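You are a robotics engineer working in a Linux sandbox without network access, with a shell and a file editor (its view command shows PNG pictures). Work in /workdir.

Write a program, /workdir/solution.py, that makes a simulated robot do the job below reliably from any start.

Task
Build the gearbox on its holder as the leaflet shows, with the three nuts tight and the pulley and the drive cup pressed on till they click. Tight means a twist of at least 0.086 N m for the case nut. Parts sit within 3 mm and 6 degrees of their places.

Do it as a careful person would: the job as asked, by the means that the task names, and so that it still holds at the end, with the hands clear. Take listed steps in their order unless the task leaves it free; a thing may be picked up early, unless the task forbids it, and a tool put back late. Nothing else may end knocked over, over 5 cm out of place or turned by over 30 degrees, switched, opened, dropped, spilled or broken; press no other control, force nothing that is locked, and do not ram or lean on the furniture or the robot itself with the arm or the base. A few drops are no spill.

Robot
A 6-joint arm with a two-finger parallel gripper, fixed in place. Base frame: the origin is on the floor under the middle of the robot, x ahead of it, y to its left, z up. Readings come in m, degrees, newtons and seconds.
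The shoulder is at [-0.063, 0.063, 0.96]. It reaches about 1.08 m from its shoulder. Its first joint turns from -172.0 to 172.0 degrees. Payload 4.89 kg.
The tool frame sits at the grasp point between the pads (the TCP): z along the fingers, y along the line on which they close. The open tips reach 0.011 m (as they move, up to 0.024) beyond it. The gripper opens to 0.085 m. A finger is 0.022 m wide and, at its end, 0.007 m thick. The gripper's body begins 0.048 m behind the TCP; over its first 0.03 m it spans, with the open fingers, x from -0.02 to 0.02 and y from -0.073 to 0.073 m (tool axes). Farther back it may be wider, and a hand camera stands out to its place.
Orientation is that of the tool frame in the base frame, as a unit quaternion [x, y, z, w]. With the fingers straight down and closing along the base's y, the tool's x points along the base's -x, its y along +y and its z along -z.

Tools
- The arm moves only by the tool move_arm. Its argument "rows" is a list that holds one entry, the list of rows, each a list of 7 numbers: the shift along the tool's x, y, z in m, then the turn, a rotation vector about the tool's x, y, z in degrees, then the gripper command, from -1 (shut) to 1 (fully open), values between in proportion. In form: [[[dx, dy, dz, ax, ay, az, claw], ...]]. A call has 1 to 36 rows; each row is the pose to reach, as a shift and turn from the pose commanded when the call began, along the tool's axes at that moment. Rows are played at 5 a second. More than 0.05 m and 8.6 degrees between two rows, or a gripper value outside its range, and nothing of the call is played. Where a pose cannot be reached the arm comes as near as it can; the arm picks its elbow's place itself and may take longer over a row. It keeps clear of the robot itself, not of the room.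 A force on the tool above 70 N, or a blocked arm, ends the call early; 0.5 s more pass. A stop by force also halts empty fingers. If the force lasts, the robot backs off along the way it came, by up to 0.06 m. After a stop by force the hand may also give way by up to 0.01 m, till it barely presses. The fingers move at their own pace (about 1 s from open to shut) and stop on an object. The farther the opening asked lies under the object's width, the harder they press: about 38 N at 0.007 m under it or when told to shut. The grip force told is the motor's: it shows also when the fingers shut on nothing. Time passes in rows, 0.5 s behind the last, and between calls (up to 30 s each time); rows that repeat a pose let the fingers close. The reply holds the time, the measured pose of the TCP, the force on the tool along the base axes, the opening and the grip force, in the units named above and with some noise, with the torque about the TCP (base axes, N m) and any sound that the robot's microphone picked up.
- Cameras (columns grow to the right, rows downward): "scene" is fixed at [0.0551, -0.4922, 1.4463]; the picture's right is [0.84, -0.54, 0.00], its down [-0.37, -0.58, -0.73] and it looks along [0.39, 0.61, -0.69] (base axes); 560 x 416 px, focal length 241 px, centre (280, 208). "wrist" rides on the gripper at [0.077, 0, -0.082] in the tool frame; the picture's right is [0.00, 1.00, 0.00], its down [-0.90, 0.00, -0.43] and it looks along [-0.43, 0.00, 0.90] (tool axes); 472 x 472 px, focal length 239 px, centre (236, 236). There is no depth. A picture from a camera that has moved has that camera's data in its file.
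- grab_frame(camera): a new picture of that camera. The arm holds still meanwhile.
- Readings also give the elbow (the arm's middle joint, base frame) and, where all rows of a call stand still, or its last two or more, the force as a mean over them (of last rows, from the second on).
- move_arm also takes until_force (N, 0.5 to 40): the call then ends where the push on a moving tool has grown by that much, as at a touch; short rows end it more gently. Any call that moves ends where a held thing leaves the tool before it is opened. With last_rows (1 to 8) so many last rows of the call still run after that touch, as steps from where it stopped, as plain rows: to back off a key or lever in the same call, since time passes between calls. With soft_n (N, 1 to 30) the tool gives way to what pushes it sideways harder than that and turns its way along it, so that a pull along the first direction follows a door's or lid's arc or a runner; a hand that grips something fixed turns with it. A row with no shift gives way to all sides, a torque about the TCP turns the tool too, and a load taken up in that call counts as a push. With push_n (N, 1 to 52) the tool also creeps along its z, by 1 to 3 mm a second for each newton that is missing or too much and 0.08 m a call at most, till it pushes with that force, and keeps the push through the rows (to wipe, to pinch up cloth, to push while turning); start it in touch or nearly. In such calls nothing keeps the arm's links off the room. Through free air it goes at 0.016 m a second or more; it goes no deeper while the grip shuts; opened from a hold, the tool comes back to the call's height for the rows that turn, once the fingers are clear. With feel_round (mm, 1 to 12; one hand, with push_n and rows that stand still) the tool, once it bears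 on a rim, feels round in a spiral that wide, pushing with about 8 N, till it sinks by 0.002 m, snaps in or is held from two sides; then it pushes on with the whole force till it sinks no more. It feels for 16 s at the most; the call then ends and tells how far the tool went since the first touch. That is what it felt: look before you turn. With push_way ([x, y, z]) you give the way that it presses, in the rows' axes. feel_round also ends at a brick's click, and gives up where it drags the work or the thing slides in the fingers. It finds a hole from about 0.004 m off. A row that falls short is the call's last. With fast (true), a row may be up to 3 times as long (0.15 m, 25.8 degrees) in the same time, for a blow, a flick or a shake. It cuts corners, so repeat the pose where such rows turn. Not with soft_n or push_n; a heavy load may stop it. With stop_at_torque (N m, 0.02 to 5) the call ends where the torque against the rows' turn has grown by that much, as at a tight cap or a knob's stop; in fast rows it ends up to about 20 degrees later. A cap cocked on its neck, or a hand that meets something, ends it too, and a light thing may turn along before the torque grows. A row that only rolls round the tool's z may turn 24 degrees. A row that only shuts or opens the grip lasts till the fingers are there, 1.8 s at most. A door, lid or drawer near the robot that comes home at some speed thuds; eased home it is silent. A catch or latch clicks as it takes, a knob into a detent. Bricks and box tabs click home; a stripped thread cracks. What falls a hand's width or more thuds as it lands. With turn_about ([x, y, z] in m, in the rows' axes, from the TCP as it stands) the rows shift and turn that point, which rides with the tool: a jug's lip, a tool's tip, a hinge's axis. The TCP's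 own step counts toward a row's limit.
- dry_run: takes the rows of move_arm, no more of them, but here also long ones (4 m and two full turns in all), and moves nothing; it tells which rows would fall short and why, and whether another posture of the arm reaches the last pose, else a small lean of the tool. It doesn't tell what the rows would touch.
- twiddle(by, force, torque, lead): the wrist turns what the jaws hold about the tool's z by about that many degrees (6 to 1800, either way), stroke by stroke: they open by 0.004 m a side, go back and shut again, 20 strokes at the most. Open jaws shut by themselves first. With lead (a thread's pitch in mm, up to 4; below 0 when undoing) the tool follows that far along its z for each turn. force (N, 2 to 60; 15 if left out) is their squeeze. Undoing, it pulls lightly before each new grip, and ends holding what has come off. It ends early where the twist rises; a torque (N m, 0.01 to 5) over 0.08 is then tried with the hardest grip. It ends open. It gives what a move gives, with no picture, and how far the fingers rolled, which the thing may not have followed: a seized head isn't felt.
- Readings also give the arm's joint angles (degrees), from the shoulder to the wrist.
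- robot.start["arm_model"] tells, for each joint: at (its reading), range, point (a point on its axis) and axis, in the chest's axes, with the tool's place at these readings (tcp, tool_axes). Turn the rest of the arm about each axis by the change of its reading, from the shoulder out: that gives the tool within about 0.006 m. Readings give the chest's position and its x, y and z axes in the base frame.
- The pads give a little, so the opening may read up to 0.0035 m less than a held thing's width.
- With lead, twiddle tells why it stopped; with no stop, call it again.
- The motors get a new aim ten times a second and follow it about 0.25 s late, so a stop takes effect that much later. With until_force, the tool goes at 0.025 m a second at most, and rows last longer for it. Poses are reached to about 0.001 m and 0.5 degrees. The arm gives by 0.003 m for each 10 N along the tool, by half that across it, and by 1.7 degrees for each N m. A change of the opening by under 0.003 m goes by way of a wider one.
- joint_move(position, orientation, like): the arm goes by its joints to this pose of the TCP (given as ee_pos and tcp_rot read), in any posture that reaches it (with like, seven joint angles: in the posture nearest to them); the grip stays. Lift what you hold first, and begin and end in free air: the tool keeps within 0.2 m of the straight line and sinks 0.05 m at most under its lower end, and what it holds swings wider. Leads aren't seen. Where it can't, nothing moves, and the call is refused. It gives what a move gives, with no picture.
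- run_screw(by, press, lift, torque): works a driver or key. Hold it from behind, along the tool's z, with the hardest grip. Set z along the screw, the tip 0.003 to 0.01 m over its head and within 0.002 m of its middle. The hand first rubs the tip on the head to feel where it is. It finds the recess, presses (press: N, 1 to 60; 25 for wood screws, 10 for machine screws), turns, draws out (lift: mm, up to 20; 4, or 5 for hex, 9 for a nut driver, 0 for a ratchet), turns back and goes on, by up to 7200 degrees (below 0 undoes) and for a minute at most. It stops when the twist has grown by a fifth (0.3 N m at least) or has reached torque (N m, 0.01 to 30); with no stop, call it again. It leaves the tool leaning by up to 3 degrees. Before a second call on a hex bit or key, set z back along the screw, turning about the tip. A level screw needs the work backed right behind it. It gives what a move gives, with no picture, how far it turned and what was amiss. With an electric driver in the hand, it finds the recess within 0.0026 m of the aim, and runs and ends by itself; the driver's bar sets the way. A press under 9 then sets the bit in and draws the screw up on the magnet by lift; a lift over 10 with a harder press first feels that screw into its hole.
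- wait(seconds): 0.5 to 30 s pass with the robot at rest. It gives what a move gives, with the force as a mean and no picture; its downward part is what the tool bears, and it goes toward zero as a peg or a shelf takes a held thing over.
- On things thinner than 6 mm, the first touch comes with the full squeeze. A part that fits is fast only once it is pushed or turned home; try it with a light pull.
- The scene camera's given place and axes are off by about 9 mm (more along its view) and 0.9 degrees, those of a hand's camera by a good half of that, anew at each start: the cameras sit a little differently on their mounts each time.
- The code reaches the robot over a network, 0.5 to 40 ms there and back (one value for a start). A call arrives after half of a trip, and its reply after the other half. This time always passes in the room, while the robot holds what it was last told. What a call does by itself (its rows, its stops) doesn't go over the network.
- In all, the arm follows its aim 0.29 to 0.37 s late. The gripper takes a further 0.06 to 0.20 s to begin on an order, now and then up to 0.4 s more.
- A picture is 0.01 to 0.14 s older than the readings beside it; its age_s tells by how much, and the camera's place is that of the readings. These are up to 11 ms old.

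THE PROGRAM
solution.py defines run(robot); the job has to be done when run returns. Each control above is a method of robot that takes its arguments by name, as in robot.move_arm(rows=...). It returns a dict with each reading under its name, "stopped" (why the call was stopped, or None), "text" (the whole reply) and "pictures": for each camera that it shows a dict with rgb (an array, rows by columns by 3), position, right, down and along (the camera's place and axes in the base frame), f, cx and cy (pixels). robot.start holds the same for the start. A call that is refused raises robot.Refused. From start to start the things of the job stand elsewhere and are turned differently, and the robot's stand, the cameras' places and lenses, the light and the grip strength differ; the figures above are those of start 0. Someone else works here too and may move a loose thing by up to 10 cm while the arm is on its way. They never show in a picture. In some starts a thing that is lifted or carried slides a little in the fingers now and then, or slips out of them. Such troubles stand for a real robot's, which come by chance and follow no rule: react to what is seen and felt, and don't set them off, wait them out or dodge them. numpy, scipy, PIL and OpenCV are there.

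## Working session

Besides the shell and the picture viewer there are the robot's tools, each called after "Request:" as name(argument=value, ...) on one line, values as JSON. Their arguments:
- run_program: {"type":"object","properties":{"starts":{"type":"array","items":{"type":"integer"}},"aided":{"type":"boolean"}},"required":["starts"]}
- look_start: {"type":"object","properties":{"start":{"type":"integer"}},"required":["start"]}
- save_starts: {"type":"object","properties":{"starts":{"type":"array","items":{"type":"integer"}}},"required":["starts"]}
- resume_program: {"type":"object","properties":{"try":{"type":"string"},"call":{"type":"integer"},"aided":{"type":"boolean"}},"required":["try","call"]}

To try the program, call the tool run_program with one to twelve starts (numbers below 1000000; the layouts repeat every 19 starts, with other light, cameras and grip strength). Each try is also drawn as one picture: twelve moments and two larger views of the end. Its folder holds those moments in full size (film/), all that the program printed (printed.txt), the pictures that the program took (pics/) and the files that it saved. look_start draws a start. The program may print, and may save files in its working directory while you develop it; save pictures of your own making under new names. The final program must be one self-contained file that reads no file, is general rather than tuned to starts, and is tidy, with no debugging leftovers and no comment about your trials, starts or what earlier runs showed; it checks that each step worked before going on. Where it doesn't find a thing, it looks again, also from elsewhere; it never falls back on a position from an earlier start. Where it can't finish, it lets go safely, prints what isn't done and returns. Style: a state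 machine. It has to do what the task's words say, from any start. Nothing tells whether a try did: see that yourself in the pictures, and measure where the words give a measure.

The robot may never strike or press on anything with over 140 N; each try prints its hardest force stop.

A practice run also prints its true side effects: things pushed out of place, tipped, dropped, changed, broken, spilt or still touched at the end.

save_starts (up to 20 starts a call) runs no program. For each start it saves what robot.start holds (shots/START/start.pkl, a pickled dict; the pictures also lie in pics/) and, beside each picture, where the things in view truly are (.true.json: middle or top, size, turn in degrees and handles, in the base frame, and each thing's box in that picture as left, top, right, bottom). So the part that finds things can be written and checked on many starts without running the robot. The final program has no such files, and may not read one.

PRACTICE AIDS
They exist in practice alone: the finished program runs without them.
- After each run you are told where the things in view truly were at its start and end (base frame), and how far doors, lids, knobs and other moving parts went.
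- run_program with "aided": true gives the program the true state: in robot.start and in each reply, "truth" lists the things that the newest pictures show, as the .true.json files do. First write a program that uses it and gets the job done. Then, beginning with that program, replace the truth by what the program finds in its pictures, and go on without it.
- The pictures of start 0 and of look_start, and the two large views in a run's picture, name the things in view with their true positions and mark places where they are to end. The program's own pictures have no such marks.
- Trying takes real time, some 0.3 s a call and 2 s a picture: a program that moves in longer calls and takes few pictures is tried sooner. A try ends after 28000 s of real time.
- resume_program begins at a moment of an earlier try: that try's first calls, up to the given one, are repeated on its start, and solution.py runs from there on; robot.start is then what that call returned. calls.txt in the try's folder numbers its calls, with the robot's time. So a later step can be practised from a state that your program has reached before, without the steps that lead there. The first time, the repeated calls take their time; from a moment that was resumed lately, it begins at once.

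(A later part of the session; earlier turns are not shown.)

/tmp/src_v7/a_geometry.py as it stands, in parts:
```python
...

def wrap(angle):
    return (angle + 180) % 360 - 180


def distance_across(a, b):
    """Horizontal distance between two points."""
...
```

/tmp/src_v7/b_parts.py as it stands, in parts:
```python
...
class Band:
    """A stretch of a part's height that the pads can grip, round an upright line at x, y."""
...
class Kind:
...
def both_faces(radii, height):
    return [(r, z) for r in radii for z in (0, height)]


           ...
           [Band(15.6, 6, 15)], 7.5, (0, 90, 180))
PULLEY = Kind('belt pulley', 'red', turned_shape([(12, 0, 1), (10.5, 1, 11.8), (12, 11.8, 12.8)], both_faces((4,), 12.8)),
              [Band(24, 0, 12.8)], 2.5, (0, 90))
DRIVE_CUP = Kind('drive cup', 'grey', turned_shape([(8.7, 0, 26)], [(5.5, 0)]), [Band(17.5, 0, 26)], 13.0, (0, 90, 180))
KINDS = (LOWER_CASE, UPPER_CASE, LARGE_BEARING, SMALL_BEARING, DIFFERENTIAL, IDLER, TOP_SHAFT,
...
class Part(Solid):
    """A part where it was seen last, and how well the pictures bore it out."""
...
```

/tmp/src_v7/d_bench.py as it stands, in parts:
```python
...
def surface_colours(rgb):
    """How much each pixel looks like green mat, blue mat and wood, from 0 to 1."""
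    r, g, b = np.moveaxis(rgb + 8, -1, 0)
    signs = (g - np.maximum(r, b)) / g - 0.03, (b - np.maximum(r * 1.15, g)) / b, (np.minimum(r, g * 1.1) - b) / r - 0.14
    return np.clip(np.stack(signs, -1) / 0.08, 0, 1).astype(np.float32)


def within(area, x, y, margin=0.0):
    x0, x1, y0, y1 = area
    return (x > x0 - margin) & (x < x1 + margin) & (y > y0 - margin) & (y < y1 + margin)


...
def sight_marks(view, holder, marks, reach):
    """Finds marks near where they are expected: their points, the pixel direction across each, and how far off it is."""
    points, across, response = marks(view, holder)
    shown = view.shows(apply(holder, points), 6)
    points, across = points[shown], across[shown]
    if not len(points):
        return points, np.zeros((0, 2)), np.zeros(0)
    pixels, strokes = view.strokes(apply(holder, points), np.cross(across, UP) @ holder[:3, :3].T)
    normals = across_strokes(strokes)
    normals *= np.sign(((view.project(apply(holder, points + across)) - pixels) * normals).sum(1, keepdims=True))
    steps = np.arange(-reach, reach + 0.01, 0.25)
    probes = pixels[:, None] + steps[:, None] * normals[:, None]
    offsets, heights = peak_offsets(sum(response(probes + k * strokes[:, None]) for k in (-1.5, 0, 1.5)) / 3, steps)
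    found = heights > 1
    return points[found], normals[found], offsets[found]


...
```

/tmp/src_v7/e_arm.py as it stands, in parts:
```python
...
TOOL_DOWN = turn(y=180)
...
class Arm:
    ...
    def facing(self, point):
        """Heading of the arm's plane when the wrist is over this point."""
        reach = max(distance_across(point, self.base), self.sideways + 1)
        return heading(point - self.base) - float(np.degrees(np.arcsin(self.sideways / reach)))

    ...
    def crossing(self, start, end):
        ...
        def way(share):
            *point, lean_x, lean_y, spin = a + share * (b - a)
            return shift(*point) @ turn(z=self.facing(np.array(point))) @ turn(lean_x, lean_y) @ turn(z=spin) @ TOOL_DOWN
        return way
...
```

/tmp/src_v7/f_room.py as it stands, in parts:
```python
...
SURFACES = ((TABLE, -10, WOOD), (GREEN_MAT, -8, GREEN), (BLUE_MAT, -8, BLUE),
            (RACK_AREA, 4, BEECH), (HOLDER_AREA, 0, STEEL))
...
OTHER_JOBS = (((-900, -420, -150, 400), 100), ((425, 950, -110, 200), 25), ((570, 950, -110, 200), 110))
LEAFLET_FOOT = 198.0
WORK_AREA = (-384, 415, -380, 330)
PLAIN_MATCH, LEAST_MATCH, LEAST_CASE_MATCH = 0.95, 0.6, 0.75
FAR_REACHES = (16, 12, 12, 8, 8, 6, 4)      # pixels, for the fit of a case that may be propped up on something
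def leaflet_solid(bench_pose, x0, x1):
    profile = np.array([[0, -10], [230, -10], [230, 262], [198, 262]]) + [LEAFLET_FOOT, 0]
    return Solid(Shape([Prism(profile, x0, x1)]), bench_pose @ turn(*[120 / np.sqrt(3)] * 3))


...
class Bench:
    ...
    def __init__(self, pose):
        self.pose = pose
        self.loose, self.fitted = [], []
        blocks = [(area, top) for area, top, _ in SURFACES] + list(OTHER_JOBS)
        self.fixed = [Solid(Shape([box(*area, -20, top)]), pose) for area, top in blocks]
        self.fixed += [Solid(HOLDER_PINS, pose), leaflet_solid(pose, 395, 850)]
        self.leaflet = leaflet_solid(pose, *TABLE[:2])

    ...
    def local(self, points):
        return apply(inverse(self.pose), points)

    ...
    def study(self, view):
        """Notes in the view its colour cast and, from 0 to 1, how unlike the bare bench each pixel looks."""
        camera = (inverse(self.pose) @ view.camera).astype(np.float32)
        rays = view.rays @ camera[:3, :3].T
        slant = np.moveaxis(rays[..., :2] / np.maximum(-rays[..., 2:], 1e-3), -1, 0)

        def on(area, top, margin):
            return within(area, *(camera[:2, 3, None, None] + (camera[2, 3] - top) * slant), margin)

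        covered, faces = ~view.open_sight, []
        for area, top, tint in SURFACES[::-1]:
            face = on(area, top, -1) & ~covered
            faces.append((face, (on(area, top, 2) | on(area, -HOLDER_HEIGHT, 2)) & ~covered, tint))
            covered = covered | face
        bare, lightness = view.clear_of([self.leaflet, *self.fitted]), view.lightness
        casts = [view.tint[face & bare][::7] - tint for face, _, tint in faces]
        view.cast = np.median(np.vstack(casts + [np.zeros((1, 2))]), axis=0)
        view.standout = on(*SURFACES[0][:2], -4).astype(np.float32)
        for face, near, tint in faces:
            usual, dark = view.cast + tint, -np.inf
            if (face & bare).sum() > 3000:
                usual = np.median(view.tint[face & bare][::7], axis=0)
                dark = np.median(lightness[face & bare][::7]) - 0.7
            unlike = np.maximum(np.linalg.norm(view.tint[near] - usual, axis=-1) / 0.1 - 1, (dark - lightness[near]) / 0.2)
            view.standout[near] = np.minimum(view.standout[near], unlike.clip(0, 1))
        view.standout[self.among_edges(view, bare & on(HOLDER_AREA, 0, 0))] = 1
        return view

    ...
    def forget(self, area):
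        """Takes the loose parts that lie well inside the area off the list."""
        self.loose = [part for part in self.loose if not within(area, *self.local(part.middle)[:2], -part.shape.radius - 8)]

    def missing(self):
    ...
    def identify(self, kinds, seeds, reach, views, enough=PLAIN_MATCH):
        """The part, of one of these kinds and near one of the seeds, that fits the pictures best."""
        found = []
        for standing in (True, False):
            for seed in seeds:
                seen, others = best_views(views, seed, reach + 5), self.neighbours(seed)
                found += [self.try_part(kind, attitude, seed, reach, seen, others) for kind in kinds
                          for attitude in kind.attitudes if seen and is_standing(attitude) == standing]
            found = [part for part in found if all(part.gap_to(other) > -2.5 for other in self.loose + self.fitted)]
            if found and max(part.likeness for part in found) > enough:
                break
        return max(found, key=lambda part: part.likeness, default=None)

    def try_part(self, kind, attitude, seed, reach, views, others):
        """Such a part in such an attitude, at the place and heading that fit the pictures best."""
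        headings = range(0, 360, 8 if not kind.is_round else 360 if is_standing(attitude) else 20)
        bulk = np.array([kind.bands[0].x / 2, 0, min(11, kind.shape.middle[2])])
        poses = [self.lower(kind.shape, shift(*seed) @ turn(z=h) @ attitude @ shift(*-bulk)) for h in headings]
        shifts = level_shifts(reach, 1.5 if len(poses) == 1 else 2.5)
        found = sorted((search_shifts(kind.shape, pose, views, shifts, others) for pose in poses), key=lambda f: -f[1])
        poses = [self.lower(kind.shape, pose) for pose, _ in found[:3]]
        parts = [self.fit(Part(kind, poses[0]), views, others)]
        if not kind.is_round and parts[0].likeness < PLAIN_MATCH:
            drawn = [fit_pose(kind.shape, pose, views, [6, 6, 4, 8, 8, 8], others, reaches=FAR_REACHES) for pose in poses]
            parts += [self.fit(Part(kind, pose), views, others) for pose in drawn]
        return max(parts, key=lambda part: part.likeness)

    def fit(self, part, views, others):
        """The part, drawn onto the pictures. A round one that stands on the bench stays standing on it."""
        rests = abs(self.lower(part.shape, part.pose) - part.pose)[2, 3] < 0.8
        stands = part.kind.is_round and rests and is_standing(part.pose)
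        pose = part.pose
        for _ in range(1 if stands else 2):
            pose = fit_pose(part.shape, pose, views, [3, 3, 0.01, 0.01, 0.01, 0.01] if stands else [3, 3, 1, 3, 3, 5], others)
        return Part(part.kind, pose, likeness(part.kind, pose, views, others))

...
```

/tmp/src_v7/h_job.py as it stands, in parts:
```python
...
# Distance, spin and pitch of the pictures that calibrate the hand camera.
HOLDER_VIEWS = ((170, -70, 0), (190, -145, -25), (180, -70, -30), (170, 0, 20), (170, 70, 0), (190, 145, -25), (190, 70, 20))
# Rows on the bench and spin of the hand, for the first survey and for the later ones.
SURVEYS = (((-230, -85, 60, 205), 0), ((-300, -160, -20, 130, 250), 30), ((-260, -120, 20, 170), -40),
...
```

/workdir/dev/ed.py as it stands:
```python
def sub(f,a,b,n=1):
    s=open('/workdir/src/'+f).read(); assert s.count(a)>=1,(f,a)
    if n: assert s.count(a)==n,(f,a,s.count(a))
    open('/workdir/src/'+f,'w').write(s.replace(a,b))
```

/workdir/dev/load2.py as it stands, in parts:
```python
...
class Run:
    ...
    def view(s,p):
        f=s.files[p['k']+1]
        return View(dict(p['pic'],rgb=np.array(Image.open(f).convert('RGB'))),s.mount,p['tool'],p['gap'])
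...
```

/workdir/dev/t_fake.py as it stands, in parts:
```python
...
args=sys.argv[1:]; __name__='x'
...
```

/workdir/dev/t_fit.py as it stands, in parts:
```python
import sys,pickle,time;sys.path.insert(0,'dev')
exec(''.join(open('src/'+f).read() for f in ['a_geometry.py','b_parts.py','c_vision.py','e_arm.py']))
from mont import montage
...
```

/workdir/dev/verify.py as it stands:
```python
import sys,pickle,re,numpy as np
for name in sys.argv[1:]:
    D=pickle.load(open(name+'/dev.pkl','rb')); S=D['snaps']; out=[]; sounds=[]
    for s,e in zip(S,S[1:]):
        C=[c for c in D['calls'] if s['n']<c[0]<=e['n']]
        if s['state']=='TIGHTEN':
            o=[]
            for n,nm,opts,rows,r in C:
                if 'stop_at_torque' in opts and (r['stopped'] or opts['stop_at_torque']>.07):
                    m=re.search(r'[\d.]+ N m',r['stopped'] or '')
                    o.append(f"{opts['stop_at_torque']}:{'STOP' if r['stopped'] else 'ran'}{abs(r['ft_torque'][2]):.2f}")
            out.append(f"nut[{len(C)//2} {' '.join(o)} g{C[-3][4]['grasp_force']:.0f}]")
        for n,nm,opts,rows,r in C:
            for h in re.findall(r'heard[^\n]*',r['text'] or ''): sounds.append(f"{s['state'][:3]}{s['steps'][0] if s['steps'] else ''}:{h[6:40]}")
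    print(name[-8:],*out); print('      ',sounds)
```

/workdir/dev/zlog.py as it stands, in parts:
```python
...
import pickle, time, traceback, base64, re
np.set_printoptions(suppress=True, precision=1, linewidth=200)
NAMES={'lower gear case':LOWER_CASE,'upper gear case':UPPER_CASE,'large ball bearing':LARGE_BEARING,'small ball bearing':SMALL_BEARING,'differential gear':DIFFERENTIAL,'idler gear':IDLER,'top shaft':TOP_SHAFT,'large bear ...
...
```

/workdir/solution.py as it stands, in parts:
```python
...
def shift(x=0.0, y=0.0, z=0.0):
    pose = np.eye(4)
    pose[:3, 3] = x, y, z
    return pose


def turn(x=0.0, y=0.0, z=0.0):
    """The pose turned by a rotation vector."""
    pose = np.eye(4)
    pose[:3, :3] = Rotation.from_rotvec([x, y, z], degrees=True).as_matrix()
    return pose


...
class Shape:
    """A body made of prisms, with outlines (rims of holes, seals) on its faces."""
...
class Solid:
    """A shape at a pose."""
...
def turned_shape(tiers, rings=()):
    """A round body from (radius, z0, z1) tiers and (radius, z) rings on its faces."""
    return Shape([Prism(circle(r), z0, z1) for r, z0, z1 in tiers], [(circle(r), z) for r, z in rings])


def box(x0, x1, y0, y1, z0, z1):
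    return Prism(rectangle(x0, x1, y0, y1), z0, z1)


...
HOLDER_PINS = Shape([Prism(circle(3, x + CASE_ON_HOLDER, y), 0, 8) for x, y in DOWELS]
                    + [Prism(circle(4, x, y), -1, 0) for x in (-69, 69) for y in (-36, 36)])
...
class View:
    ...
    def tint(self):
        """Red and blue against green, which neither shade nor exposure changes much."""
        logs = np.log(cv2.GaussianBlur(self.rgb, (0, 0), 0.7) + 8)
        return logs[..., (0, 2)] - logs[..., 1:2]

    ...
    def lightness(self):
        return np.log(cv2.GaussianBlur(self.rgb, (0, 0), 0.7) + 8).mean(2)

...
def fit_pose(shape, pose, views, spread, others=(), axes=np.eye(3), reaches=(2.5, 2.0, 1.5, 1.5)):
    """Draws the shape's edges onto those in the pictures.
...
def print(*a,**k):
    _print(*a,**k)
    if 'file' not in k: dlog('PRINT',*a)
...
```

```bash
cd /workdir; sed -n '/DROP/,$p' runs/025_start184/dev.txt | sed -n '22,75p' | cut -c1-200
```

```text
    gripped w 53.8
#142 t=303 INSERT lower case at 0, 0 mm tries 3
    DROP lower case row 18/24 at [  5.3 -19.1  70.5]
PRINT insert: the lower case slipped out of the fingers
#143 t=310 CHECK lower case at 0, 0 mm tries 4
    #147 {'until_force': 4} tcp [59.8  0.6 34.4] F [ 0.3 -0.2 -0.1] Tz 0.0 w 14.1 stopped in row 8: the force on the tool changed by as much as was asked; the commanded pose now lies on the row's line
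    felt 0.2
PRINT check: the lower case does not sit in its place
#151 t=323 LOOK_AROUND lower case at 0, 0 mm tries 5
    cpu 89
    17 loose: differential gear [-231.  145.   14.] lean 29/29 like 0.90 e 0.6; lower case [ -2. -27.  20.] lean 0/0 like 0.92 e 0.5 missing []
    TRUE [(array([ -2., -27.,  20.]), 0)]
#169 t=353 CHOOSE lower case at 0, 0 mm tries 5
#169 t=353 PICK lower case at 0, 0 mm tries 5 [upper case [ -2.2 -26.7  -1. ] lean 0 w53.5 p10 c6.4 play 14 aside True]
    refit moved [-0.1 -0.2 -0.4] like 0.66 lean 0.4 err [ -5.9 214.3  -4.5] tilt 0 yaw 147.6
    refit moved [0.1 0.1 0. ] like 0.64 lean 0.1 err [ -5.9 214.3  -4.4] tilt 0 yaw 147.6
    gripped w 53.5
#185 t=409 SET_ASIDE lower case at 0, 0 mm tries 5
    held [10.7  0.2 35.1] axis [-17.   -0.2 -98.5] w 53.5 err [182.3  91.5 -89.5] tilt 0 yaw 147.3
#192 t=426 LOOK_AROUND lower case at 0, 0 mm tries 6
    cpu 161
    16 loose: differential gear [-231.  145.   14.] lean 29/29 like 0.90 e 0.6 missing ['lower case']
    TRUE [(array([ -20., -189.,   10.]), 0)]
#211 t=457 CHOOSE lower case at 0, 0 mm tries 6
#211 t=457 CHECK lower case at 0, 0 mm tries 6
    felt -5.2
PRINT check: the lower case does not sit in its place
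#215 t=496 LOOK_AROUND lower case at 0, 0 mm tries 7
    cpu 168
    16 loose: differential gear [-231.  145.   14.] lean 29/29 like 0.90 e 0.6 missing ['lower case']
    TRUE [(array([ -20., -189.,   10.]), 0)]
#234 t=528 CHOOSE lower case at 0, 0 mm tries 7
#234 t=528 SURVEY lower case at 0, 0 mm tries 7
    cpu 92
    16 loose: lower case [ -21. -189.   10.] lean 0/0 like 1.10 e 0.7; differential gear [-232.  145.   14.] lean 29/29 like 0.86 e 0.7 missing []
    TRUE [(array([ -20., -189.,   10.]), 0)]
#282 t=630 CHOOSE lower case at 0, 0 mm tries 7
#282 t=630 PICK lower case at 0, 0 mm tries 7 [lower case [ -20.9 -188.7    9.9] lean 0 w53.5 p0 c0.0 play 14 aside False]
    refit moved [-0.  -0.3  0.2] like 1.10 lean 1.0 err [0.1 0.4 0.1] tilt 0 yaw 0.2
    refit moved [-0.3  0.1 -0. ] like 1.08 lean 0.3 err [-0.2  0.5  0. ] tilt 0 yaw 0.2
    gripped w 53.6
#307 t=693 INSERT lower case at 0, 0 mm tries 7
    DROP lower case row 12/21 at [  0.6 -59.4  70.5]
PRINT insert: the lower case slipped out of the fingers
#308 t=699 LOOK_AROUND lower case at 0, 0 mm tries 8
    cpu 31
    16 loose: differential gear [-232.  145.   14.] lean 29/29 like 0.86 e 0.7; lower case [ 11. -59.  18.] lean 8/8 like 1.01 e 0.7 missing []
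    TRUE [(array([ 11., -59.,  18.]), 8)]
#326 t=731 CHOOSE lower case at 0, 0 mm tries 8
#326 t=731 PICK lower case at 0, 0 mm tries 8 [lower case [ 10.7 -58.7  17.5] lean 8 w53.5 p0 c0.0 play 14 aside True]
    refit moved [-0.1 -0.1  0.8] like 1.01 lean 7.6 err [0.1 0.3 0.2] tilt 8 yaw 0.4
    refit moved [ 0.   0.4 -0.3] like 1.01 lean 7.6 err [ 0.1  0.7 -0.1] tilt 8 yaw 0.2
    gripped w 53.5
#342 t=788 SET_ASIDE lower case at 0, 0 mm tries 8
```

```bash
cd /workdir; cat > /tmp/e5.py <<'EOF'
exec(open('/workdir/dev/ed.py').read())
sub('f_room.py','''        blocks = [(area, top) for area, top, _ in SURFACES] + list(OTHER_JOBS)
        self.fixed = [Solid(Shape([box(*area, -20, top)]), pose) for area, top in blocks]
        self.fixed += [Solid(HOLDER_PINS, pose), leaflet_solid(pose, 395, 850)]
''','''        self.surfaces = [Solid(Shape([box(*area, -20, top)]), pose) for area, top, _ in SURFACES]
        self.fixed = [*self.surfaces, *(Solid(Shape([box(*area, -20, top)]), pose) for area, top in OTHER_JOBS),
                      Solid(HOLDER_PINS, pose), leaflet_solid(pose, *OTHER_LEAFLET)]
''')
sub('f_room.py','''LEAFLET_FOOT = 198.0
''','''OTHER_LEAFLET = (395, 850)
LEAFLET_FOOT = 198.0
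''')
sub('f_room.py','''        found = []
        for standing in (True, False):''','''        found, taken = [], self.loose + self.fitted + self.surfaces
        for standing in (True, False):''')
sub('f_room.py','''for other in self.loose + self.fitted)]
            if found''','''for other in taken)]
            if found''')
EOF
python /tmp/e5.py; python dev/mk.py --final; python dev/t_stuck2.py 025_start184:151 | tail -8; python -m pyflakes solution.py; python -m pycodestyle --max-line-length=120 solution.py | head; awk 'length>120{print FILENAME": "FNR": "length}' src/*.py
```

```text
    top shaft [14. 61. 15.] 0 0.96
found
    small bearing [-75. -70.  -5.] 0 1.11
    idler gear [-123.  -31.    8.] 0 0.99
    top shaft [13. 61. 15.] 0 0.96
    large carrier [89. 84. -2.] 0 1.2
    case nut [-35.  92.  -1.] 0 1.2
    lower case [ -2. -27.  20.] 0 0.96
src/b_parts.py: 106: 122
src/d_bench.py: 7: 121
src/d_bench.py: 80: 121
src/e_arm.py: 119: 121
src/f_room.py: 135: 123
src/f_room.py: 201: 124
src/f_room.py: 240: 122
src/f_room.py: 250: 126
src/h_job.py: 9: 125
python3.13: No module named pyflakes
python3.13: No module named pycodestyle
```

```bash
cd /workdir; cat > /tmp/e6.py <<'EOF'
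exec(open('/workdir/dev/ed.py').read())
sub('b_parts.py','''PULLEY = Kind('belt pulley', 'red', turned_shape([(12, 0, 1), (10.5, 1, 11.8), (12, 11.8, 12.8)], both_faces((4,), 12.8)),
              [Band(24, 0, 12.8)], 2.5, (0, 90))''','''PULLEY = Kind('belt pulley', 'red',
              turned_shape([(12, 0, 1), (10.5, 1, 11.8), (12, 11.8, 12.8)], both_faces((4,), 12.8)),
              [Band(24, 0, 12.8)], 2.5, (0, 90))''')
sub('d_bench.py','''    signs = (g - np.maximum(r, b)) / g - 0.03, (b - np.maximum(r * 1.15, g)) / b, (np.minimum(r, g * 1.1) - b) / r - 0.14
    return np.clip(np.stack(signs, -1) / 0.08, 0, 1).astype(np.float32)''','''    green = (g - np.maximum(r, b)) / g - 0.03
    blue = (b - np.maximum(r * 1.15, g)) / b
    wood = (np.minimum(r, g * 1.1) - b) / r - 0.14
    return np.clip(np.stack([green, blue, wood], -1) / 0.08, 0, 1).astype(np.float32)''')
sub('d_bench.py','''"""Finds marks near where they are expected: their points, the pixel direction across each, and how far off it is."""''','''"""Finds marks near their expected places: their points, the pixel direction across each, and how far off it is."""''')
sub('e_arm.py','''            return shift(*point) @ turn(z=self.facing(np.array(point))) @ turn(lean_x, lean_y) @ turn(z=spin) @ TOOL_DOWN''','''            facing = turn(z=self.facing(np.array(point)))
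            return shift(*point) @ facing @ turn(lean_x, lean_y) @ turn(z=spin) @ TOOL_DOWN''')
sub('f_room.py','''            unlike = np.maximum(np.linalg.norm(view.tint[near] - usual, axis=-1) / 0.1 - 1, (dark - lightness[near]) / 0.2)
''','''            off_tint = np.linalg.norm(view.tint[near] - usual, axis=-1) / 0.1 - 1
            unlike = np.maximum(off_tint, (dark - lightness[near]) / 0.2)
''')
sub('f_room.py','''        self.loose = [part for part in self.loose if not within(area, *self.local(part.middle)[:2], -part.shape.radius - 8)]''','''        self.loose = [part for part in self.loose
                      if not within(area, *self.local(part.middle)[:2], -part.shape.radius - 8)]''')
sub('f_room.py','''            drawn = [fit_pose(kind.shape, pose, views, [6, 6, 4, 8, 8, 8], others, reaches=FAR_REACHES) for pose in poses]
            parts += [self.fit(Part(kind, pose), views, others) for pose in drawn]
''','''            for pose in poses:
                pose = fit_pose(kind.shape, pose, views, [6, 6, 4, 8, 8, 8], others, reaches=FAR_REACHES)
                parts.append(self.fit(Part(kind, pose), views, others))
''')
sub('f_room.py','''        pose = part.pose
        for _ in range(1 if stands else 2):
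            pose = fit_pose(part.shape, pose, views, [3, 3, 0.01, 0.01, 0.01, 0.01] if stands else [3, 3, 1, 3, 3, 5], others)
''','''        pose, spread = part.pose, [3, 3, 0.01, 0.01, 0.01, 0.01] if stands else [3, 3, 1, 3, 3, 5]
        for _ in range(1 if stands else 2):
            pose = fit_pose(part.shape, pose, views, spread, others)
''')
sub('h_job.py','''HOLDER_VIEWS = ((170, -70, 0), (190, -145, -25), (180, -70, -30), (170, 0, 20), (170, 70, 0), (190, 145, -25), (190, 70, 20))''','''HOLDER_VIEWS = ((170, -70, 0), (190, -145, -25), (180, -70, -30), (170, 0, 20), (170, 70, 0), (190, 145, -25),
                (190, 70, 20))''')
EOF
python /tmp/e6.py; python dev/mk.py --final; awk 'length>120{print FILENAME": "FNR": "length}' src/*.py; cat > dev/unused.py <<'EOF'
import ast,re,collections
s=open('/workdir/solution.py').read(); t=ast.parse(s); words=collections.Counter(re.findall(r'\w+',s))
for n in ast.walk(t):
    names=[]
    if isinstance(n,(ast.FunctionDef,ast.ClassDef)): names=[n.name]
    elif isinstance(n,ast.Name) and isinstance(n.ctx,ast.Store): names=[n.id]
    elif isinstance(n,ast.Attribute) and isinstance(n.ctx,ast.Store): names=[n.attr]
    elif isinstance(n,(ast.Import,ast.ImportFrom)): names=[a.asname or a.name for a in n.names]
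    for x in names:
        if words[x]<2: print('unused',x,n.lineno)
    if isinstance(n,ast.FunctionDef):
        loads={m.id for m in ast.walk(n) if isinstance(m,ast.Name) and isinstance(m.ctx,ast.Load)}
        for a in n.args.args:
            if a.arg not in loads and a.arg!='self': print('unused arg',n.name,a.arg)
        for m in ast.walk(n):
            if isinstance(m,ast.Name) and isinstance(m.ctx,ast.Store) and m.id not in loads and m.id!='_': print('unused local',n.name,m.id)
EOF
python dev/unused.py; wc -l solution.py; time python dev/t_fake.py 0 | tail -3
```

```text
unused wrap 60
unused arg scribed_line holder
unused __str__ 378
unused find_bench 1568
unused look_around 1600
unused choose 1625
unused set_aside 1694
unused insert 1723
unused press 1745
unused tighten 1754
unused check 1795
unused finish 1819
1832 solution.py
Not done: drive cup at 0, 0 mm
Not done: belt pulley at 56, 0 mm
103 calls 1114 rows 3 s
real	0m3.959s
user	0m3.867s
sys	0m0.285s
```

```bash
cd /workdir; cat > /tmp/e7.py <<'EOF'
exec(open('/workdir/dev/ed.py').read())
sub('a_geometry.py','''def wrap(angle):
    return (angle + 180) % 360 - 180


''','')
EOF
python /tmp/e7.py; sed -i 's/^np.set_printoptions(suppress=True, precision=1, linewidth=200)/&\nwrap=lambda a:(a+180)%360-180/' dev/zlog.py; python dev/mk.py --final; cat dev/t_fake.py | head -50; python dev/t_fake.py 0 | head -5
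```

```text
"""Dry run of the state machine on a kinematic stand-in, pictures stubbed."""
import sys
args=sys.argv[1:]; __name__='x'
exec(open('/workdir/dev/t_plan.py').read())
job,b=setup(SETS[int(args[0])]); h=job.hand
class Fake:
    class Refused(Exception): pass
    def __init__(s): s.T=h.pose; s.n=0; s.rows=0; s.k=0
    def move_arm(s,rows,**o):
        rows=np.array(rows[0]); assert 1<=len(rows)<=36,len(rows); s.n+=1; s.rows+=len(rows); prev=np.eye(4); stop=None
        for r in rows:
            P=shift(*(1000*r[:3]))@turn(*r[3:6]); d=inverse(prev)@P; v=rotation_vector(d); prev=P
            roll=np.linalg.norm(d[:3,3])<.05 and np.hypot(*v[:2])<.05
            assert np.linalg.norm(d[:3,3])<50 and np.linalg.norm(v)<(24 if roll else 8.6) and -1<=r[6]<=1,(d[:3,3],v,r[6])
        s.T=s.T@P; w=(r[6]+1)*42.5; f=sys._getframe(); names=[]
        while f: names.append(f.f_code.co_name); f=f.f_back
        if 'pick' in names or h.kind: w=max(w,job.grasp.band.width)
        if 'until_force' in o and 'insert' in names: s.T=shift(z=4)@s.T; stop='x'
        if 'until_force' in o and 'feel' in names and (s.T[2,3]<job.bench.top+job.step.top[2]+25): s.T=shift(z=5)@s.T; stop='x'
        if 'until_force' in o and 'set_aside' in names: s.T=shift(z=6)@s.T; stop='x'
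        if o.get('stop_at_torque',1)<.1:
            s.k+=1
            if s.k%5 in(3,4): stop='the torque grew by'; s.T=s.T@turn(.3,0,-17)@shift(.3)
        return dict(ee_pos=s.T[:3,3]/1000,tcp_rot=Rotation.from_matrix(s.T[:3,:3]).as_quat(),gripper_width=w/1000,stopped=stop,grasp_force=37,text='snap')
h.robot=F=Fake(); Hand.look=lambda s:None; Bench.study=lambda s,v:v; Hand.look_at_held=lambda s:None; Job.confirm=lambda s,v:None
shows_bore=lambda v,p:False
Job.look_around=lambda s:State.CHOOSE
job.surveys=1; t=time.time(); job.run(State.CHOOSE); print(F.n,'calls',F.rows,'rows',round(time.time()-t),'s')
check: the lower case does not sit in its place
check: the lower case does not sit in its place
check: the lower case does not sit in its place
check: the lower case does not sit in its place
Not done: lower case at 0, 0 mm
```

```bash
cd /workdir; sed -i 's/^shows_bore=lambda v,p:False/&; Job.sees_case_in_place=lambda s:True/' dev/t_fake.py; python dev/t_fake.py 0 | tail -3; ls runs/023_start116; tail -12 runs/023_start116/calls.txt | cut -c1-260; python dev/verify.py runs/023_start116; md5sum solution.py; cp -r src /tmp/src_v8
```

```text
The gearbox is built.
327 calls 2775 rows 8 s
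calls.txt
dev.pkl
dev.txt
film
film.png
pics
printed.txt
solution.py
773 1527.9 s move_arm
774 1528.8 s move_arm
775 1529.7 s move_arm
776 1530.5 s move_arm
777 1534.2 s move_arm
778 1535.5 s move_arm
779 1537.5 s move_arm
780 1539.6 s move_arm
781 1541.5 s move_arm
782 1544.2 s move_arm
783 1545.2 s move_arm
784 1547.9 s move_arm
start116 nut[15 0.06:STOP0.02 0.095:STOP0.12 0.3:ran0.12 g26] nut[15 0.06:STOP0.08 0.095:STOP0.10 0.3:ran0.12 g26] nut[13 0.06:STOP0.05 0.095:STOP0.10 0.3:ran0.12 g25]
       ['INS14: snap', 'INS15: snap']
da58cab2822a56f76a61bf959bf86dbd  solution.py
```

Request:
run_program(starts=[190,191,192,193,194,195,196,197,198,199,200,201])

```text
start 190: the program ran to its end; ended at 1362 s after 684 calls; force stops 0; side effects: none; picture: runs/026_start190/film.png
truly, at the start (base frame, m): lower gear case middle [0.551, 0.576, 0.762], turned -7.0 degrees; upper gear case middle [0.454, 0.082, 0.752], turned 157.0 degrees; large ball bearing middle [0.419, 0.307, 0.743], turned 112.0 degrees; differential gear middle [0.727, 0.533, 0.765], turned 99.0 degrees; large bearing carrier middle [0.504, 0.327, 0.748], turned -11.0 degrees; idler gear middle [0.612, 0.2, 0.758], turned -97.0 degrees; small bearing carrier middle [0.585, 0.032, 0.748], turned -143.0 degrees; small ball bearing middle [0.665, 0.289, 0.745], turned -96.0 degrees; top shaft middle [0.7, 0.33, 0.765], turned 70.0 degrees; small bearing carrier middle [0.485, 0.189, 0.748], turned -20.0 degrees; case nut middle [0.685, 0.233, 0.75], turned 16.0 degrees; belt pulley middle [0.592, 0.11, 0.748], turned 20.0 degrees; drive cup middle [0.695, 0.084, 0.755], turned 40.0 degrees; stripped gear middle [0.598, -0.145, 0.759], turned -90.0 degrees; foam wheel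 middle [0.583, -0.31, 0.826], turned -90.0 degrees; new gear middle [0.583, -0.31, 0.796], turned -90.0 degrees
truly, at the end (base frame, m): lower gear case middle [0.583, 0.304, 0.77], turned -90.0 degrees; upper gear case middle [0.583, 0.304, 0.771], turned -91.0 degrees; large bearing carrier middle [0.583, 0.336, 0.783], turned 56.0 degrees; small bearing carrier middle [0.583, 0.28, 0.783], turned -33.0 degrees; small bearing carrier middle [0.583, 0.303, 0.783], turned 67.0 degrees; case nut middle [0.603, 0.318, 0.789], turned -61.0 degrees; case nut middle [0.562, 0.318, 0.789], turned 136.0 degrees; case nut middle [0.582, 0.254, 0.789], turned 110.0 degrees; belt pulley middle [0.583, 0.28, 0.796], turned 148.0 degrees; drive cup middle [0.583, 0.337, 0.803], turned 139.0 degrees; leaflet middle [0.895, 0.303, 0.873], turned -90.0 degrees
insert: the belt pulley slipped out of the fingers
The gearbox is built.

start 191: the program ran to its end; ended at 1305 s after 670 calls; force stops 0; side effects: none; picture: runs/026_start191/film.png
truly, at the start (base frame, m): lower gear case middle [0.497, 0.528, 0.762], turned -5.0 degrees; upper gear case middle [0.6, 0.009, 0.753], turned 171.0 degrees; large ball bearing middle [0.677, 0.2, 0.745], turned 100.0 degrees; differential gear middle [0.661, 0.277, 0.765], turned 98.0 degrees; large bearing carrier middle [0.369, 0.334, 0.746], turned -156.0 degrees; small ball bearing middle [0.729, 0.501, 0.745], turned 105.0 degrees; idler gear middle [0.669, 0.118, 0.758], turned 77.0 degrees; small bearing carrier middle [0.735, 0.365, 0.748], turned -23.0 degrees; small ball bearing middle [0.601, 0.499, 0.745], turned 137.0 degrees; top shaft middle [0.506, 0.319, 0.765], turned 179.0 degrees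; small bearing carrier middle [0.726, 0.265, 0.748], turned 53.0 degrees; case nut middle [0.529, 0.175, 0.75], turned -87.0 degrees; case nut middle [0.722, 0.144, 0.75], turned -153.0 degrees; case nut middle [0.722, 0.306, 0.75], turned 167.0 degrees; belt pulley middle [0.446, 0.29, 0.746], turned 100.0 degrees; drive cup middle [0.608, 0.151, 0.755], turned -105.0 degrees
truly, at the end (base frame, m): lower gear case middle [0.583, 0.304, 0.77], turned -90.0 degrees; upper gear case middle [0.584, 0.304, 0.771], turned -90.0 degrees; large bearing carrier middle [0.584, 0.336, 0.783], turned -97.0 degrees; small bearing carrier middle [0.583, 0.303, 0.783], turned 56.0 degrees; small bearing carrier middle [0.584, 0.28, 0.783], turned 76.0 degrees; case nut middle [0.583, 0.254, 0.789], turned -37.0 degrees; case nut middle [0.563, 0.318, 0.789], turned -139.0 degrees; case nut middle [0.604, 0.318, 0.789], turned 76.0 degrees; belt pulley middle [0.584, 0.28, 0.796], turned 162.0 degrees; drive cup middle [0.584, 0.336, 0.803], turned -11.0 degrees; leaflet middle [0.899, 0.335, 0.873], turned -89.0 degrees
The gearbox is built.

start 192: the program ran to its end; ended at 1692 s after 841 calls; force stops 0; side effects: none; picture: runs/026_start192/film.png
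truly, at the start (base frame, m): lower gear case middle [0.237, -0.546, 0.762], turned -39.0 degrees; upper gear case middle [0.469, -0.861, 0.753], turned -30.0 degrees; large ball bearing middle [0.468, -0.773, 0.745], turned -79.0 degrees; differential gear middle [0.446, -0.441, 0.764], turned 50.0 degrees; large bearing carrier middle [0.208, -0.651, 0.746], turned 15.0 degrees; small ball bearing middle [0.364, -0.535, 0.745], turned -112.0 degrees; idler gear middle [0.39, -0.461, 0.758], turned -8.0 degrees; top shaft middle [0.473, -0.648, 0.765], turned 5.0 degrees; small bearing carrier middle [0.359, -0.824, 0.748], turned 157.0 degrees; case nut middle [0.473, -0.341, 0.748], turned -44.0 degrees; case nut middle [0.47, -0.719, 0.75], turned 125.0 degrees; drive cup middle [0.215, -0.714, 0.753], turned 157.0 degrees; pod plate middle [0.282, -0.23, 0.755], turned -90.0 degrees; thumb nut middle [0.341, -0.244, 0.75], turned -90.0 degrees; thumb nut middle [0.341, -0.196, 0.75], turned -90.0 degrees; lap transponder middle [0.399, -0.235, 0.749], turned -90.0 degrees
truly, at the end (base frame, m): lower gear case middle [0.383, -0.696, 0.77], turned -91.0 degrees; upper gear case middle [0.383, -0.696, 0.771], turned -91.0 degrees; large bearing carrier middle [0.383, -0.664, 0.783], turned 10.0 degrees; small bearing carrier middle [0.382, -0.72, 0.783], turned 127.0 degrees; small bearing carrier middle [0.383, -0.697, 0.783], turned 146.0 degrees; case nut middle [0.362, -0.682, 0.789], turned -144.0 degrees; case nut middle [0.403, -0.682, 0.789], turned 117.0 degrees; case nut middle [0.382, -0.746, 0.789], turned -12.0 degrees; belt pulley middle [0.383, -0.72, 0.796], turned -178.0 degrees; drive cup middle [0.383, -0.664, 0.803], turned 159.0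 degrees; leaflet middle [0.699, -0.699, 0.873], turned -89.0 degrees
pick: the case nut is not where it was
pick: the fingers did not close on the case nut
The gearbox is built.

start 193: the program ran to its end; ended at 1456 s after 711 calls; force stops 0; side effects: none; picture: runs/026_start193/film.png
truly, at the start (base frame, m): lower gear case middle [0.604, 0.583, 0.762], turned 47.0 degrees; upper gear case middle [0.723, 0.235, 0.753], turned 75.0 degrees; large ball bearing middle [0.625, 0.243, 0.745], turned -41.0 degrees; differential gear middle [0.842, 0.647, 0.765], turned 76.0 degrees; large bearing carrier middle [0.836, 0.478, 0.748], turned 158.0 degrees; small ball bearing middle [0.608, 0.385, 0.745], turned -146.0 degrees; idler gear middle [0.831, 0.274, 0.758], turned 139.0 degrees; small bearing carrier middle [0.771, 0.335, 0.748], turned -114.0 degrees; small ball bearing middle [0.7, 0.549, 0.745], turned 161.0 degrees; top shaft middle [0.782, 0.387, 0.765], turned -80.0 degrees; small bearing carrier middle [0.785, 0.116, 0.748], turned 53.0 degrees; case nut middle [0.507, 0.403, 0.748], turned 119.0 degrees; case nut middle [0.854, 0.589, 0.75], turned 15.0 degrees; case nut middle [0.632, 0.194, 0.75], turned 162.0 degrees; belt pulley middle [0.541, 0.346, 0.746], turned -14.0 degrees; drive cup middle [0.807, 0.211, 0.755], turned -139.0 degrees
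truly, at the end (base frame, m): lower gear case middle [0.683, 0.354, 0.77], turned -90.0 degrees; upper gear case middle [0.683, 0.354, 0.771], turned -91.0 degrees; large bearing carrier middle [0.683, 0.386, 0.783], turned -127.0 degrees; small bearing carrier middle [0.683, 0.33, 0.783], turned -35.0 degrees; small bearing carrier middle [0.683, 0.353, 0.783], turned 143.0 degrees; case nut middle [0.663, 0.368, 0.789], turned 107.0 degrees; case nut middle [0.682, 0.304, 0.789], turned 49.0 degrees; case nut middle [0.704, 0.368, 0.789], turned 81.0 degrees; belt pulley middle [0.683, 0.33, 0.796], turned 49.0 degrees; drive cup middle [0.684, 0.386, 0.803], turned -62.0 degrees; leaflet middle [1.0, 0.317, 0.873], turned -89.0 degrees
pick: the fingers did not close on the small bearing
The gearbox is built.

start 194: the program ran to its end; ended at 1308 s after 635 calls; force stops 0; side effects: none; picture: runs/026_start194/film.png
truly, at the start (base frame, m): lower gear case middle [0.55, 0.32, 0.762], turned 48.0 degrees; upper gear case middle [0.547, 0.017, 0.752], turned 11.0 degrees; large ball bearing middle [0.574, 0.437, 0.745], turned -22.0 degrees; differential gear middle [0.699, 0.391, 0.765], turned 179.0 degrees; large bearing carrier middle [0.77, 0.176, 0.748], turned -9.0 degrees; small ball bearing middle [0.804, 0.245, 0.745], turned -108.0 degrees; idler gear middle [0.522, 0.462, 0.756], turned 56.0 degrees; small bearing carrier middle [0.72, -0.016, 0.748], turned -100.0 degrees; small ball bearing middle [0.839, 0.343, 0.745], turned 40.0 degrees; top shaft middle [0.63, 0.198, 0.765], turned 77.0 degrees; case nut middle [0.841, 0.265, 0.75], turned -17.0 degrees; case nut middle [0.647, -0.097, 0.748], turned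 110.0 degrees; belt pulley middle [0.669, 0.089, 0.748], turned -83.0 degrees; drive cup middle [0.658, 0.037, 0.755], turned -56.0 degrees
truly, at the end (base frame, m): lower gear case middle [0.683, 0.204, 0.77], turned -90.0 degrees; upper gear case middle [0.683, 0.204, 0.771], turned -90.0 degrees; large bearing carrier middle [0.683, 0.236, 0.783], turned 80.0 degrees; small bearing carrier middle [0.683, 0.18, 0.783], turned 0.0 degrees; small bearing carrier middle [0.683, 0.203, 0.783], turned -148.0 degrees; case nut middle [0.703, 0.218, 0.789], turned 163.0 degrees; case nut middle [0.662, 0.218, 0.789], turned -11.0 degrees; case nut middle [0.683, 0.154, 0.789], turned -166.0 degrees; belt pulley middle [0.683, 0.18, 0.796], turned 15.0 degrees; drive cup middle [0.683, 0.236, 0.803], turned 42.0 degrees; leaflet middle [0.989, 0.21, 0.873], turned -90.0 degrees
The gearbox is built.

start 195: the program ran to its end; ended at 1561 s after 821 calls; force stops 0; side effects: none; picture: runs/026_start195/film.png
truly, at the start (base frame, m): lower gear case middle [0.55, 0.498, 0.762], turned 94.0 degrees; upper gear case middle [0.447, 0.197, 0.752], turned -138.0 degrees; large ball bearing middle [0.698, 0.325, 0.745], turned 42.0 degrees; differential gear middle [0.543, 0.352, 0.773], turned 47.0 degrees; large bearing carrier middle [0.417, 0.098, 0.746], turned -61.0 degrees; small ball bearing middle [0.365, 0.363, 0.743], turned -134.0 degrees; idler gear middle [0.398, 0.475, 0.756], turned 117.0 degrees; small bearing carrier middle [0.579, 0.146, 0.748], turned 125.0 degrees; top shaft middle [0.579, 0.282, 0.773], turned 44.0 degrees; small bearing carrier middle [0.646, 0.188, 0.748], turned -100.0 degrees; case nut middle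 [0.555, 0.412, 0.75], turned -165.0 degrees; case nut middle [0.438, 0.409, 0.748], turned -106.0 degrees; case nut middle [0.637, 0.112, 0.75], turned 109.0 degrees; belt pulley middle [0.693, 0.247, 0.748], turned 88.0 degrees; drive cup middle [0.513, 0.105, 0.755], turned -13.0 degrees
truly, at the end (base frame, m): lower gear case middle [0.583, 0.304, 0.77], turned -90.0 degrees; upper gear case middle [0.583, 0.304, 0.771], turned -91.0 degrees; large bearing carrier middle [0.584, 0.336, 0.783], turned 35.0 degrees; small bearing carrier middle [0.583, 0.303, 0.783], turned -143.0 degrees; small bearing carrier middle [0.583, 0.28, 0.783], turned -26.0 degrees; case nut middle [0.604, 0.318, 0.789], turned 86.0 degrees; case nut middle [0.563, 0.318, 0.789], turned -132.0 degrees; case nut middle [0.582, 0.254, 0.789], turned 169.0 degrees; belt pulley middle [0.583, 0.28, 0.796], turned 167.0 degrees; drive cup middle [0.584, 0.336, 0.803], turned 83.0 degrees; leaflet middle [0.896, 0.317, 0.873], turned -91.0 degrees
pick: the differential gear is not where it was
The gearbox is built.

start 196: the program ran to its end; ended at 1312 s after 647 calls; force stops 0; side effects: none; picture: runs/026_start196/film.png
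truly, at the start (base frame, m): lower gear case middle [0.458, 0.238, 0.76], turned 11.0 degrees; upper gear case middle [0.686, 0.092, 0.753], turned 147.0 degrees; large ball bearing middle [0.389, 0.424, 0.743], turned -4.0 degrees; differential gear middle [0.571, 0.451, 0.765], turned -177.0 degrees; large bearing carrier middle [0.787, 0.385, 0.748], turned -168.0 degrees; small ball bearing middle [0.728, 0.302, 0.745], turned 33.0 degrees; idler gear middle [0.668, 0.431, 0.758], turned 67.0 degrees; small bearing carrier middle [0.429, 0.066, 0.746], turned -27.0 degrees; top shaft middle [0.682, 0.499, 0.765], turned 56.0 degrees; small bearing carrier middle [0.564, 0.338, 0.748], turned -33.0 degrees; case nut middle [0.773, 0.229, 0.75], turned 17.0 degrees; belt pulley middle [0.491, 0.392, 0.746], turned 15.0 degrees; drive cup middle [0.625, 0.196, 0.755], turned -66.0 degrees; stripped gear middle [0.648, -0.145, 0.759], turned -90.0 degrees; foam wheel middle [0.633, -0.31, 0.826], turned -90.0 degrees; new gear middle [0.633, -0.31, 0.796], turned -90.0 degrees
truly, at the end (base frame, m): lower gear case middle [0.633, 0.304, 0.77], turned -90.0 degrees; upper gear case middle [0.633, 0.303, 0.771], turned -90.0 degrees; large bearing carrier middle [0.633, 0.336, 0.783], turned -83.0 degrees; small bearing carrier middle [0.633, 0.28, 0.783], turned 78.0 degrees; small bearing carrier middle [0.632, 0.303, 0.783], turned 33.0 degrees; case nut middle [0.633, 0.254, 0.789], turned 71.0 degrees; case nut middle [0.653, 0.318, 0.789], turned -129.0 degrees; case nut middle [0.612, 0.318, 0.789], turned 70.0 degrees; belt pulley middle [0.633, 0.279, 0.796], turned 83.0 degrees; drive cup middle [0.633, 0.336, 0.803], turned 13.0 degrees; leaflet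 middle [0.944, 0.288, 0.873], turned -89.0 degrees
insert: the differential gear slipped out of the fingers
The gearbox is built.

start 197: the program ran to its end; ended at 1372 s after 694 calls; force stops 0; side effects: none; picture: runs/026_start197/film.png
truly, at the start (base frame, m): lower gear case middle [0.556, -0.471, 0.763], turned -136.0 degrees; upper gear case middle [0.214, -0.948, 0.753], turned -143.0 degrees; differential gear middle [0.442, -0.734, 0.765], turned 153.0 degrees; case nut middle [0.372, -0.411, 0.748], turned -143.0 degrees; case nut middle [0.446, -0.489, 0.75], turned 56.0 degrees; pod plate middle [0.603, -0.292, 0.755], turned -135.0 degrees; brushless motor middle [0.673, -0.217, 0.762], turned -135.0 degrees; thumb nut middle [0.634, -0.343, 0.75], turned -135.0 degrees; thumb nut middle [0.668, -0.309, 0.75], turned -135.0 degrees; thumb nut middle [0.702, -0.275, 0.75], turned -135.0 degrees; thumb nut middle [0.736, -0.241, 0.75], turned -135.0 degrees; lap transponder middle [0.682, -0.378, 0.749], turned -135.0 degrees; cooling fan middle [0.726, -0.333, 0.747], turned -135.0 degrees; speed controller middle [0.774, -0.286, 0.754], turned -135.0 degrees; wide foam wheel middle [0.825, -0.337, 0.767], turned 135.0 degrees; bumper plate middle [0.773, -0.434, 0.756], turned -135.0 degrees
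truly, at the end (base frame, m): lower gear case middle [0.344, -0.693, 0.77], turned -135.0 degrees; upper gear case middle [0.345, -0.692, 0.771], turned -135.0 degrees; large bearing carrier middle [0.367, -0.669, 0.783], turned -39.0 degrees; small bearing carrier middle [0.328, -0.709, 0.783], turned 51.0 degrees; small bearing carrier middle [0.344, -0.693, 0.783], turned -167.0 degrees; case nut middle [0.369, -0.697, 0.789], turned 177.0 degrees; case nut middle [0.34, -0.668, 0.789], turned -161.0 degrees; case nut middle [0.309, -0.728, 0.789], turned -40.0 degrees; belt pulley middle [0.328, -0.709, 0.796], turned 119.0 degrees; drive cup middle [0.367, -0.669, 0.803], turned -130.0 degrees; leaflet middle [0.554, -0.928, 0.873], turned -135.0 degrees
pick: the fingers did not close on the large bearing
The gearbox is built.

start 198: the program ran to its end; ended at 1296 s after 637 calls; force stops 0; side effects: none; picture: runs/026_start198/film.png
truly, at the start (base frame, m): lower gear case middle [0.455, 0.259, 0.762], turned 91.0 degrees; upper gear case middle [0.564, 0.099, 0.753], turned 169.0 degrees; large ball bearing middle [0.384, 0.481, 0.743], turned -95.0 degrees; differential gear middle [0.348, 0.367, 0.763], turned 114.0 degrees; large bearing carrier middle [0.604, 0.2, 0.748], turned 72.0 degrees; small ball bearing middle [0.745, 0.449, 0.745], turned -145.0 degrees; idler gear middle [0.534, 0.464, 0.758], turned 34.0 degrees; small bearing carrier middle [0.353, 0.159, 0.746], turned 137.0 degrees; small ball bearing middle [0.506, 0.386, 0.745], turned -46.0 degrees; top shaft middle [0.596, 0.42, 0.765], turned 32.0 degrees; small bearing carrier middle [0.454, 0.434, 0.746], turned -140.0 degrees; case nut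 middle [0.657, 0.189, 0.75], turned -14.0 degrees; case nut middle [0.636, 0.531, 0.75], turned 14.0 degrees; belt pulley middle [0.716, 0.294, 0.748], turned 39.0 degrees; drive cup middle [0.711, 0.249, 0.755], turned 138.0 degrees
truly, at the end (base frame, m): lower gear case middle [0.583, 0.304, 0.77], turned -90.0 degrees; upper gear case middle [0.583, 0.303, 0.771], turned -90.0 degrees; large bearing carrier middle [0.583, 0.336, 0.783], turned 148.0 degrees; small bearing carrier middle [0.583, 0.28, 0.783], turned -129.0 degrees; small bearing carrier middle [0.583, 0.303, 0.783], turned -80.0 degrees; case nut middle [0.562, 0.318, 0.789], turned -121.0 degrees; case nut middle [0.603, 0.318, 0.789], turned -85.0 degrees; case nut middle [0.583, 0.254, 0.789], turned 80.0 degrees; belt pulley middle [0.583, 0.28, 0.796], turned 107.0 degrees; drive cup middle [0.583, 0.336, 0.803], turned -172.0 degrees; leaflet middle [0.889, 0.31, 0.873], turned -90.0 degrees
The gearbox is built.

start 199: the program ran to its end; ended at 1553 s after 787 calls; force stops 0; side effects: none; picture: runs/026_start199/film.png
truly, at the start (base frame, m): lower gear case middle [0.4, 0.386, 0.76], turned -106.0 degrees; upper gear case middle [0.612, 0.177, 0.753], turned 14.0 degrees; differential gear middle [0.694, 0.609, 0.764], turned -176.0 degrees; large bearing carrier middle [0.495, 0.346, 0.746], turned -57.0 degrees; small ball bearing middle [0.727, 0.198, 0.745], turned -152.0 degrees; idler gear middle [0.756, 0.33, 0.758], turned -107.0 degrees; small bearing carrier middle [0.647, 0.501, 0.748], turned -114.0 degrees; top shaft middle [0.793, 0.516, 0.765], turned -171.0 degrees; small bearing carrier middle [0.628, 0.096, 0.748], turned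 91.0 degrees; case nut middle [0.796, 0.103, 0.75], turned 119.0 degrees; case nut middle [0.493, 0.608, 0.748], turned 73.0 degrees; belt pulley middle [0.749, 0.269, 0.748], turned -176.0 degrees; drive cup middle [0.485, 0.269, 0.753], turned -133.0 degrees; foam wheel middle [0.633, -0.26, 0.826], turned -90.0 degrees; stripped gear middle [0.648, -0.095, 0.759], turned -90.0 degrees; new gear middle [0.633, -0.26, 0.796], turned -90.0 degrees
truly, at the end (base frame, m): lower gear case middle [0.633, 0.354, 0.77], turned -90.0 degrees; upper gear case middle [0.633, 0.354, 0.771], turned -90.0 degrees; large bearing carrier middle [0.633, 0.387, 0.783], turned 33.0 degrees; small bearing carrier middle [0.633, 0.33, 0.783], turned -57.0 degrees; small bearing carrier middle [0.633, 0.353, 0.783], turned -172.0 degrees; case nut middle [0.653, 0.368, 0.789], turned 53.0 degrees; case nut middle [0.612, 0.368, 0.789], turned 48.0 degrees; case nut middle [0.633, 0.304, 0.789], turned -166.0 degrees; belt pulley middle [0.633, 0.33, 0.796], turned -103.0 degrees; drive cup middle [0.633, 0.387, 0.803], turned -62.0 degrees; leaflet middle [0.944, 0.311, 0.873], turned -90.0 degrees
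pick: the large carrier is not where it was
The gearbox is built.

start 200: the program ran to its end; ended at 1351 s after 656 calls; force stops 0; side effects: none; picture: runs/026_start200/film.png
truly, at the start (base frame, m): lower gear case middle [0.474, 0.513, 0.762], turned 171.0 degrees; upper gear case middle [0.505, 0.169, 0.753], turned 178.0 degrees; large ball bearing middle [0.655, 0.224, 0.745], turned -125.0 degrees; differential gear middle [0.781, 0.686, 0.765], turned -19.0 degrees; large bearing carrier middle [0.744, 0.347, 0.748], turned 135.0 degrees; small ball bearing middle [0.674, 0.638, 0.745], turned -41.0 degrees; idler gear middle [0.458, 0.41, 0.756], turned 42.0 degrees; small bearing carrier middle [0.705, 0.187, 0.748], turned 117.0 degrees; small ball bearing middle [0.602, 0.539, 0.745], turned 56.0 degrees; top shaft middle [0.761, 0.212, 0.765], turned 45.0 degrees; small bearing carrier middle [0.513, 0.417, 0.746], turned 135.0 degrees; case nut middle [0.494, 0.328, 0.748], turned 94.0 degrees; case nut middle [0.797, 0.604, 0.75], turned -140.0 degrees; case nut middle [0.587, 0.665, 0.75], turned -165.0 degrees; belt pulley middle [0.723, 0.455, 0.748], turned 156.0 degrees; drive cup middle [0.668, 0.591, 0.755], turned 86.0 degrees
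truly, at the end (base frame, m): lower gear case middle [0.633, 0.404, 0.77], turned -91.0 degrees; upper gear case middle [0.632, 0.404, 0.771], turned -91.0 degrees; large bearing carrier middle [0.633, 0.436, 0.783], turned -153.0 degrees; small bearing carrier middle [0.632, 0.403, 0.783], turned -167.0 degrees; small bearing carrier middle [0.632, 0.38, 0.783], turned -159.0 degrees; case nut middle [0.612, 0.418, 0.789], turned 91.0 degrees; case nut middle [0.632, 0.354, 0.789], turned -106.0 degrees; case nut middle [0.653, 0.418, 0.789], turned 84.0 degrees; belt pulley middle [0.633, 0.38, 0.796], turned 171.0 degrees; drive cup middle [0.633, 0.436, 0.803], turned 142.0 degrees; leaflet middle [0.943, 0.376, 0.873], turned -90.0 degrees
The gearbox is built.

start 201: the program ran to its end; ended at 1386 s after 700 calls; force stops 0; side effects: none; picture: runs/026_start201/film.png
truly, at the start (base frame, m): lower gear case middle [0.444, -0.428, 0.762], turned -16.0 degrees; upper gear case middle [0.252, -0.733, 0.753], turned 133.0 degrees; large ball bearing middle [0.369, -0.722, 0.745], turned -59.0 degrees; differential gear middle [0.38, -0.641, 0.773], turned 79.0 degrees; large bearing carrier middle [0.364, -0.826, 0.748], turned 86.0 degrees; small ball bearing middle [0.351, -0.331, 0.743], turned 94.0 degrees; idler gear middle [0.621, -0.496, 0.758], turned 122.0 degrees; small bearing carrier middle [0.309, -0.471, 0.746], turned -150.0 degrees; small ball bearing middle [0.645, -0.394, 0.743], turned 175.0 degrees; top shaft middle [0.537, -0.683, 0.765], turned -18.0 degrees; small bearing carrier middle [0.421, -0.848, 0.748], turned 157.0 degrees; case nut middle [0.348, -0.88, 0.75], turned -123.0 degrees; case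 nut middle [0.306, -0.834, 0.75], turned 162.0 degrees; case nut middle [0.329, -0.687, 0.75], turned 80.0 degrees; belt pulley middle [0.446, -0.718, 0.748], turned 83.0 degrees; drive cup middle [0.182, -0.498, 0.753], turned -110.0 degrees
truly, at the end (base frame, m): lower gear case middle [0.415, -0.622, 0.77], turned -135.0 degrees; upper gear case middle [0.415, -0.622, 0.771], turned -135.0 degrees; large bearing carrier middle [0.438, -0.599, 0.783], turned 32.0 degrees; small bearing carrier middle [0.398, -0.638, 0.783], turned 146.0 degrees; small bearing carrier middle [0.414, -0.623, 0.783], turned 95.0 degrees; case nut middle [0.38, -0.657, 0.789], turned 142.0 degrees; case nut middle [0.41, -0.597, 0.789], turned -153.0 degrees; case nut middle [0.44, -0.626, 0.789], turned 41.0 degrees; belt pulley middle [0.398, -0.638, 0.796], turned 22.0 degrees; drive cup middle [0.438, -0.599, 0.803], turned -151.0 degrees; leaflet middle [0.622, -0.841, 0.873], turned -135.0 degrees
The gearbox is built.
```

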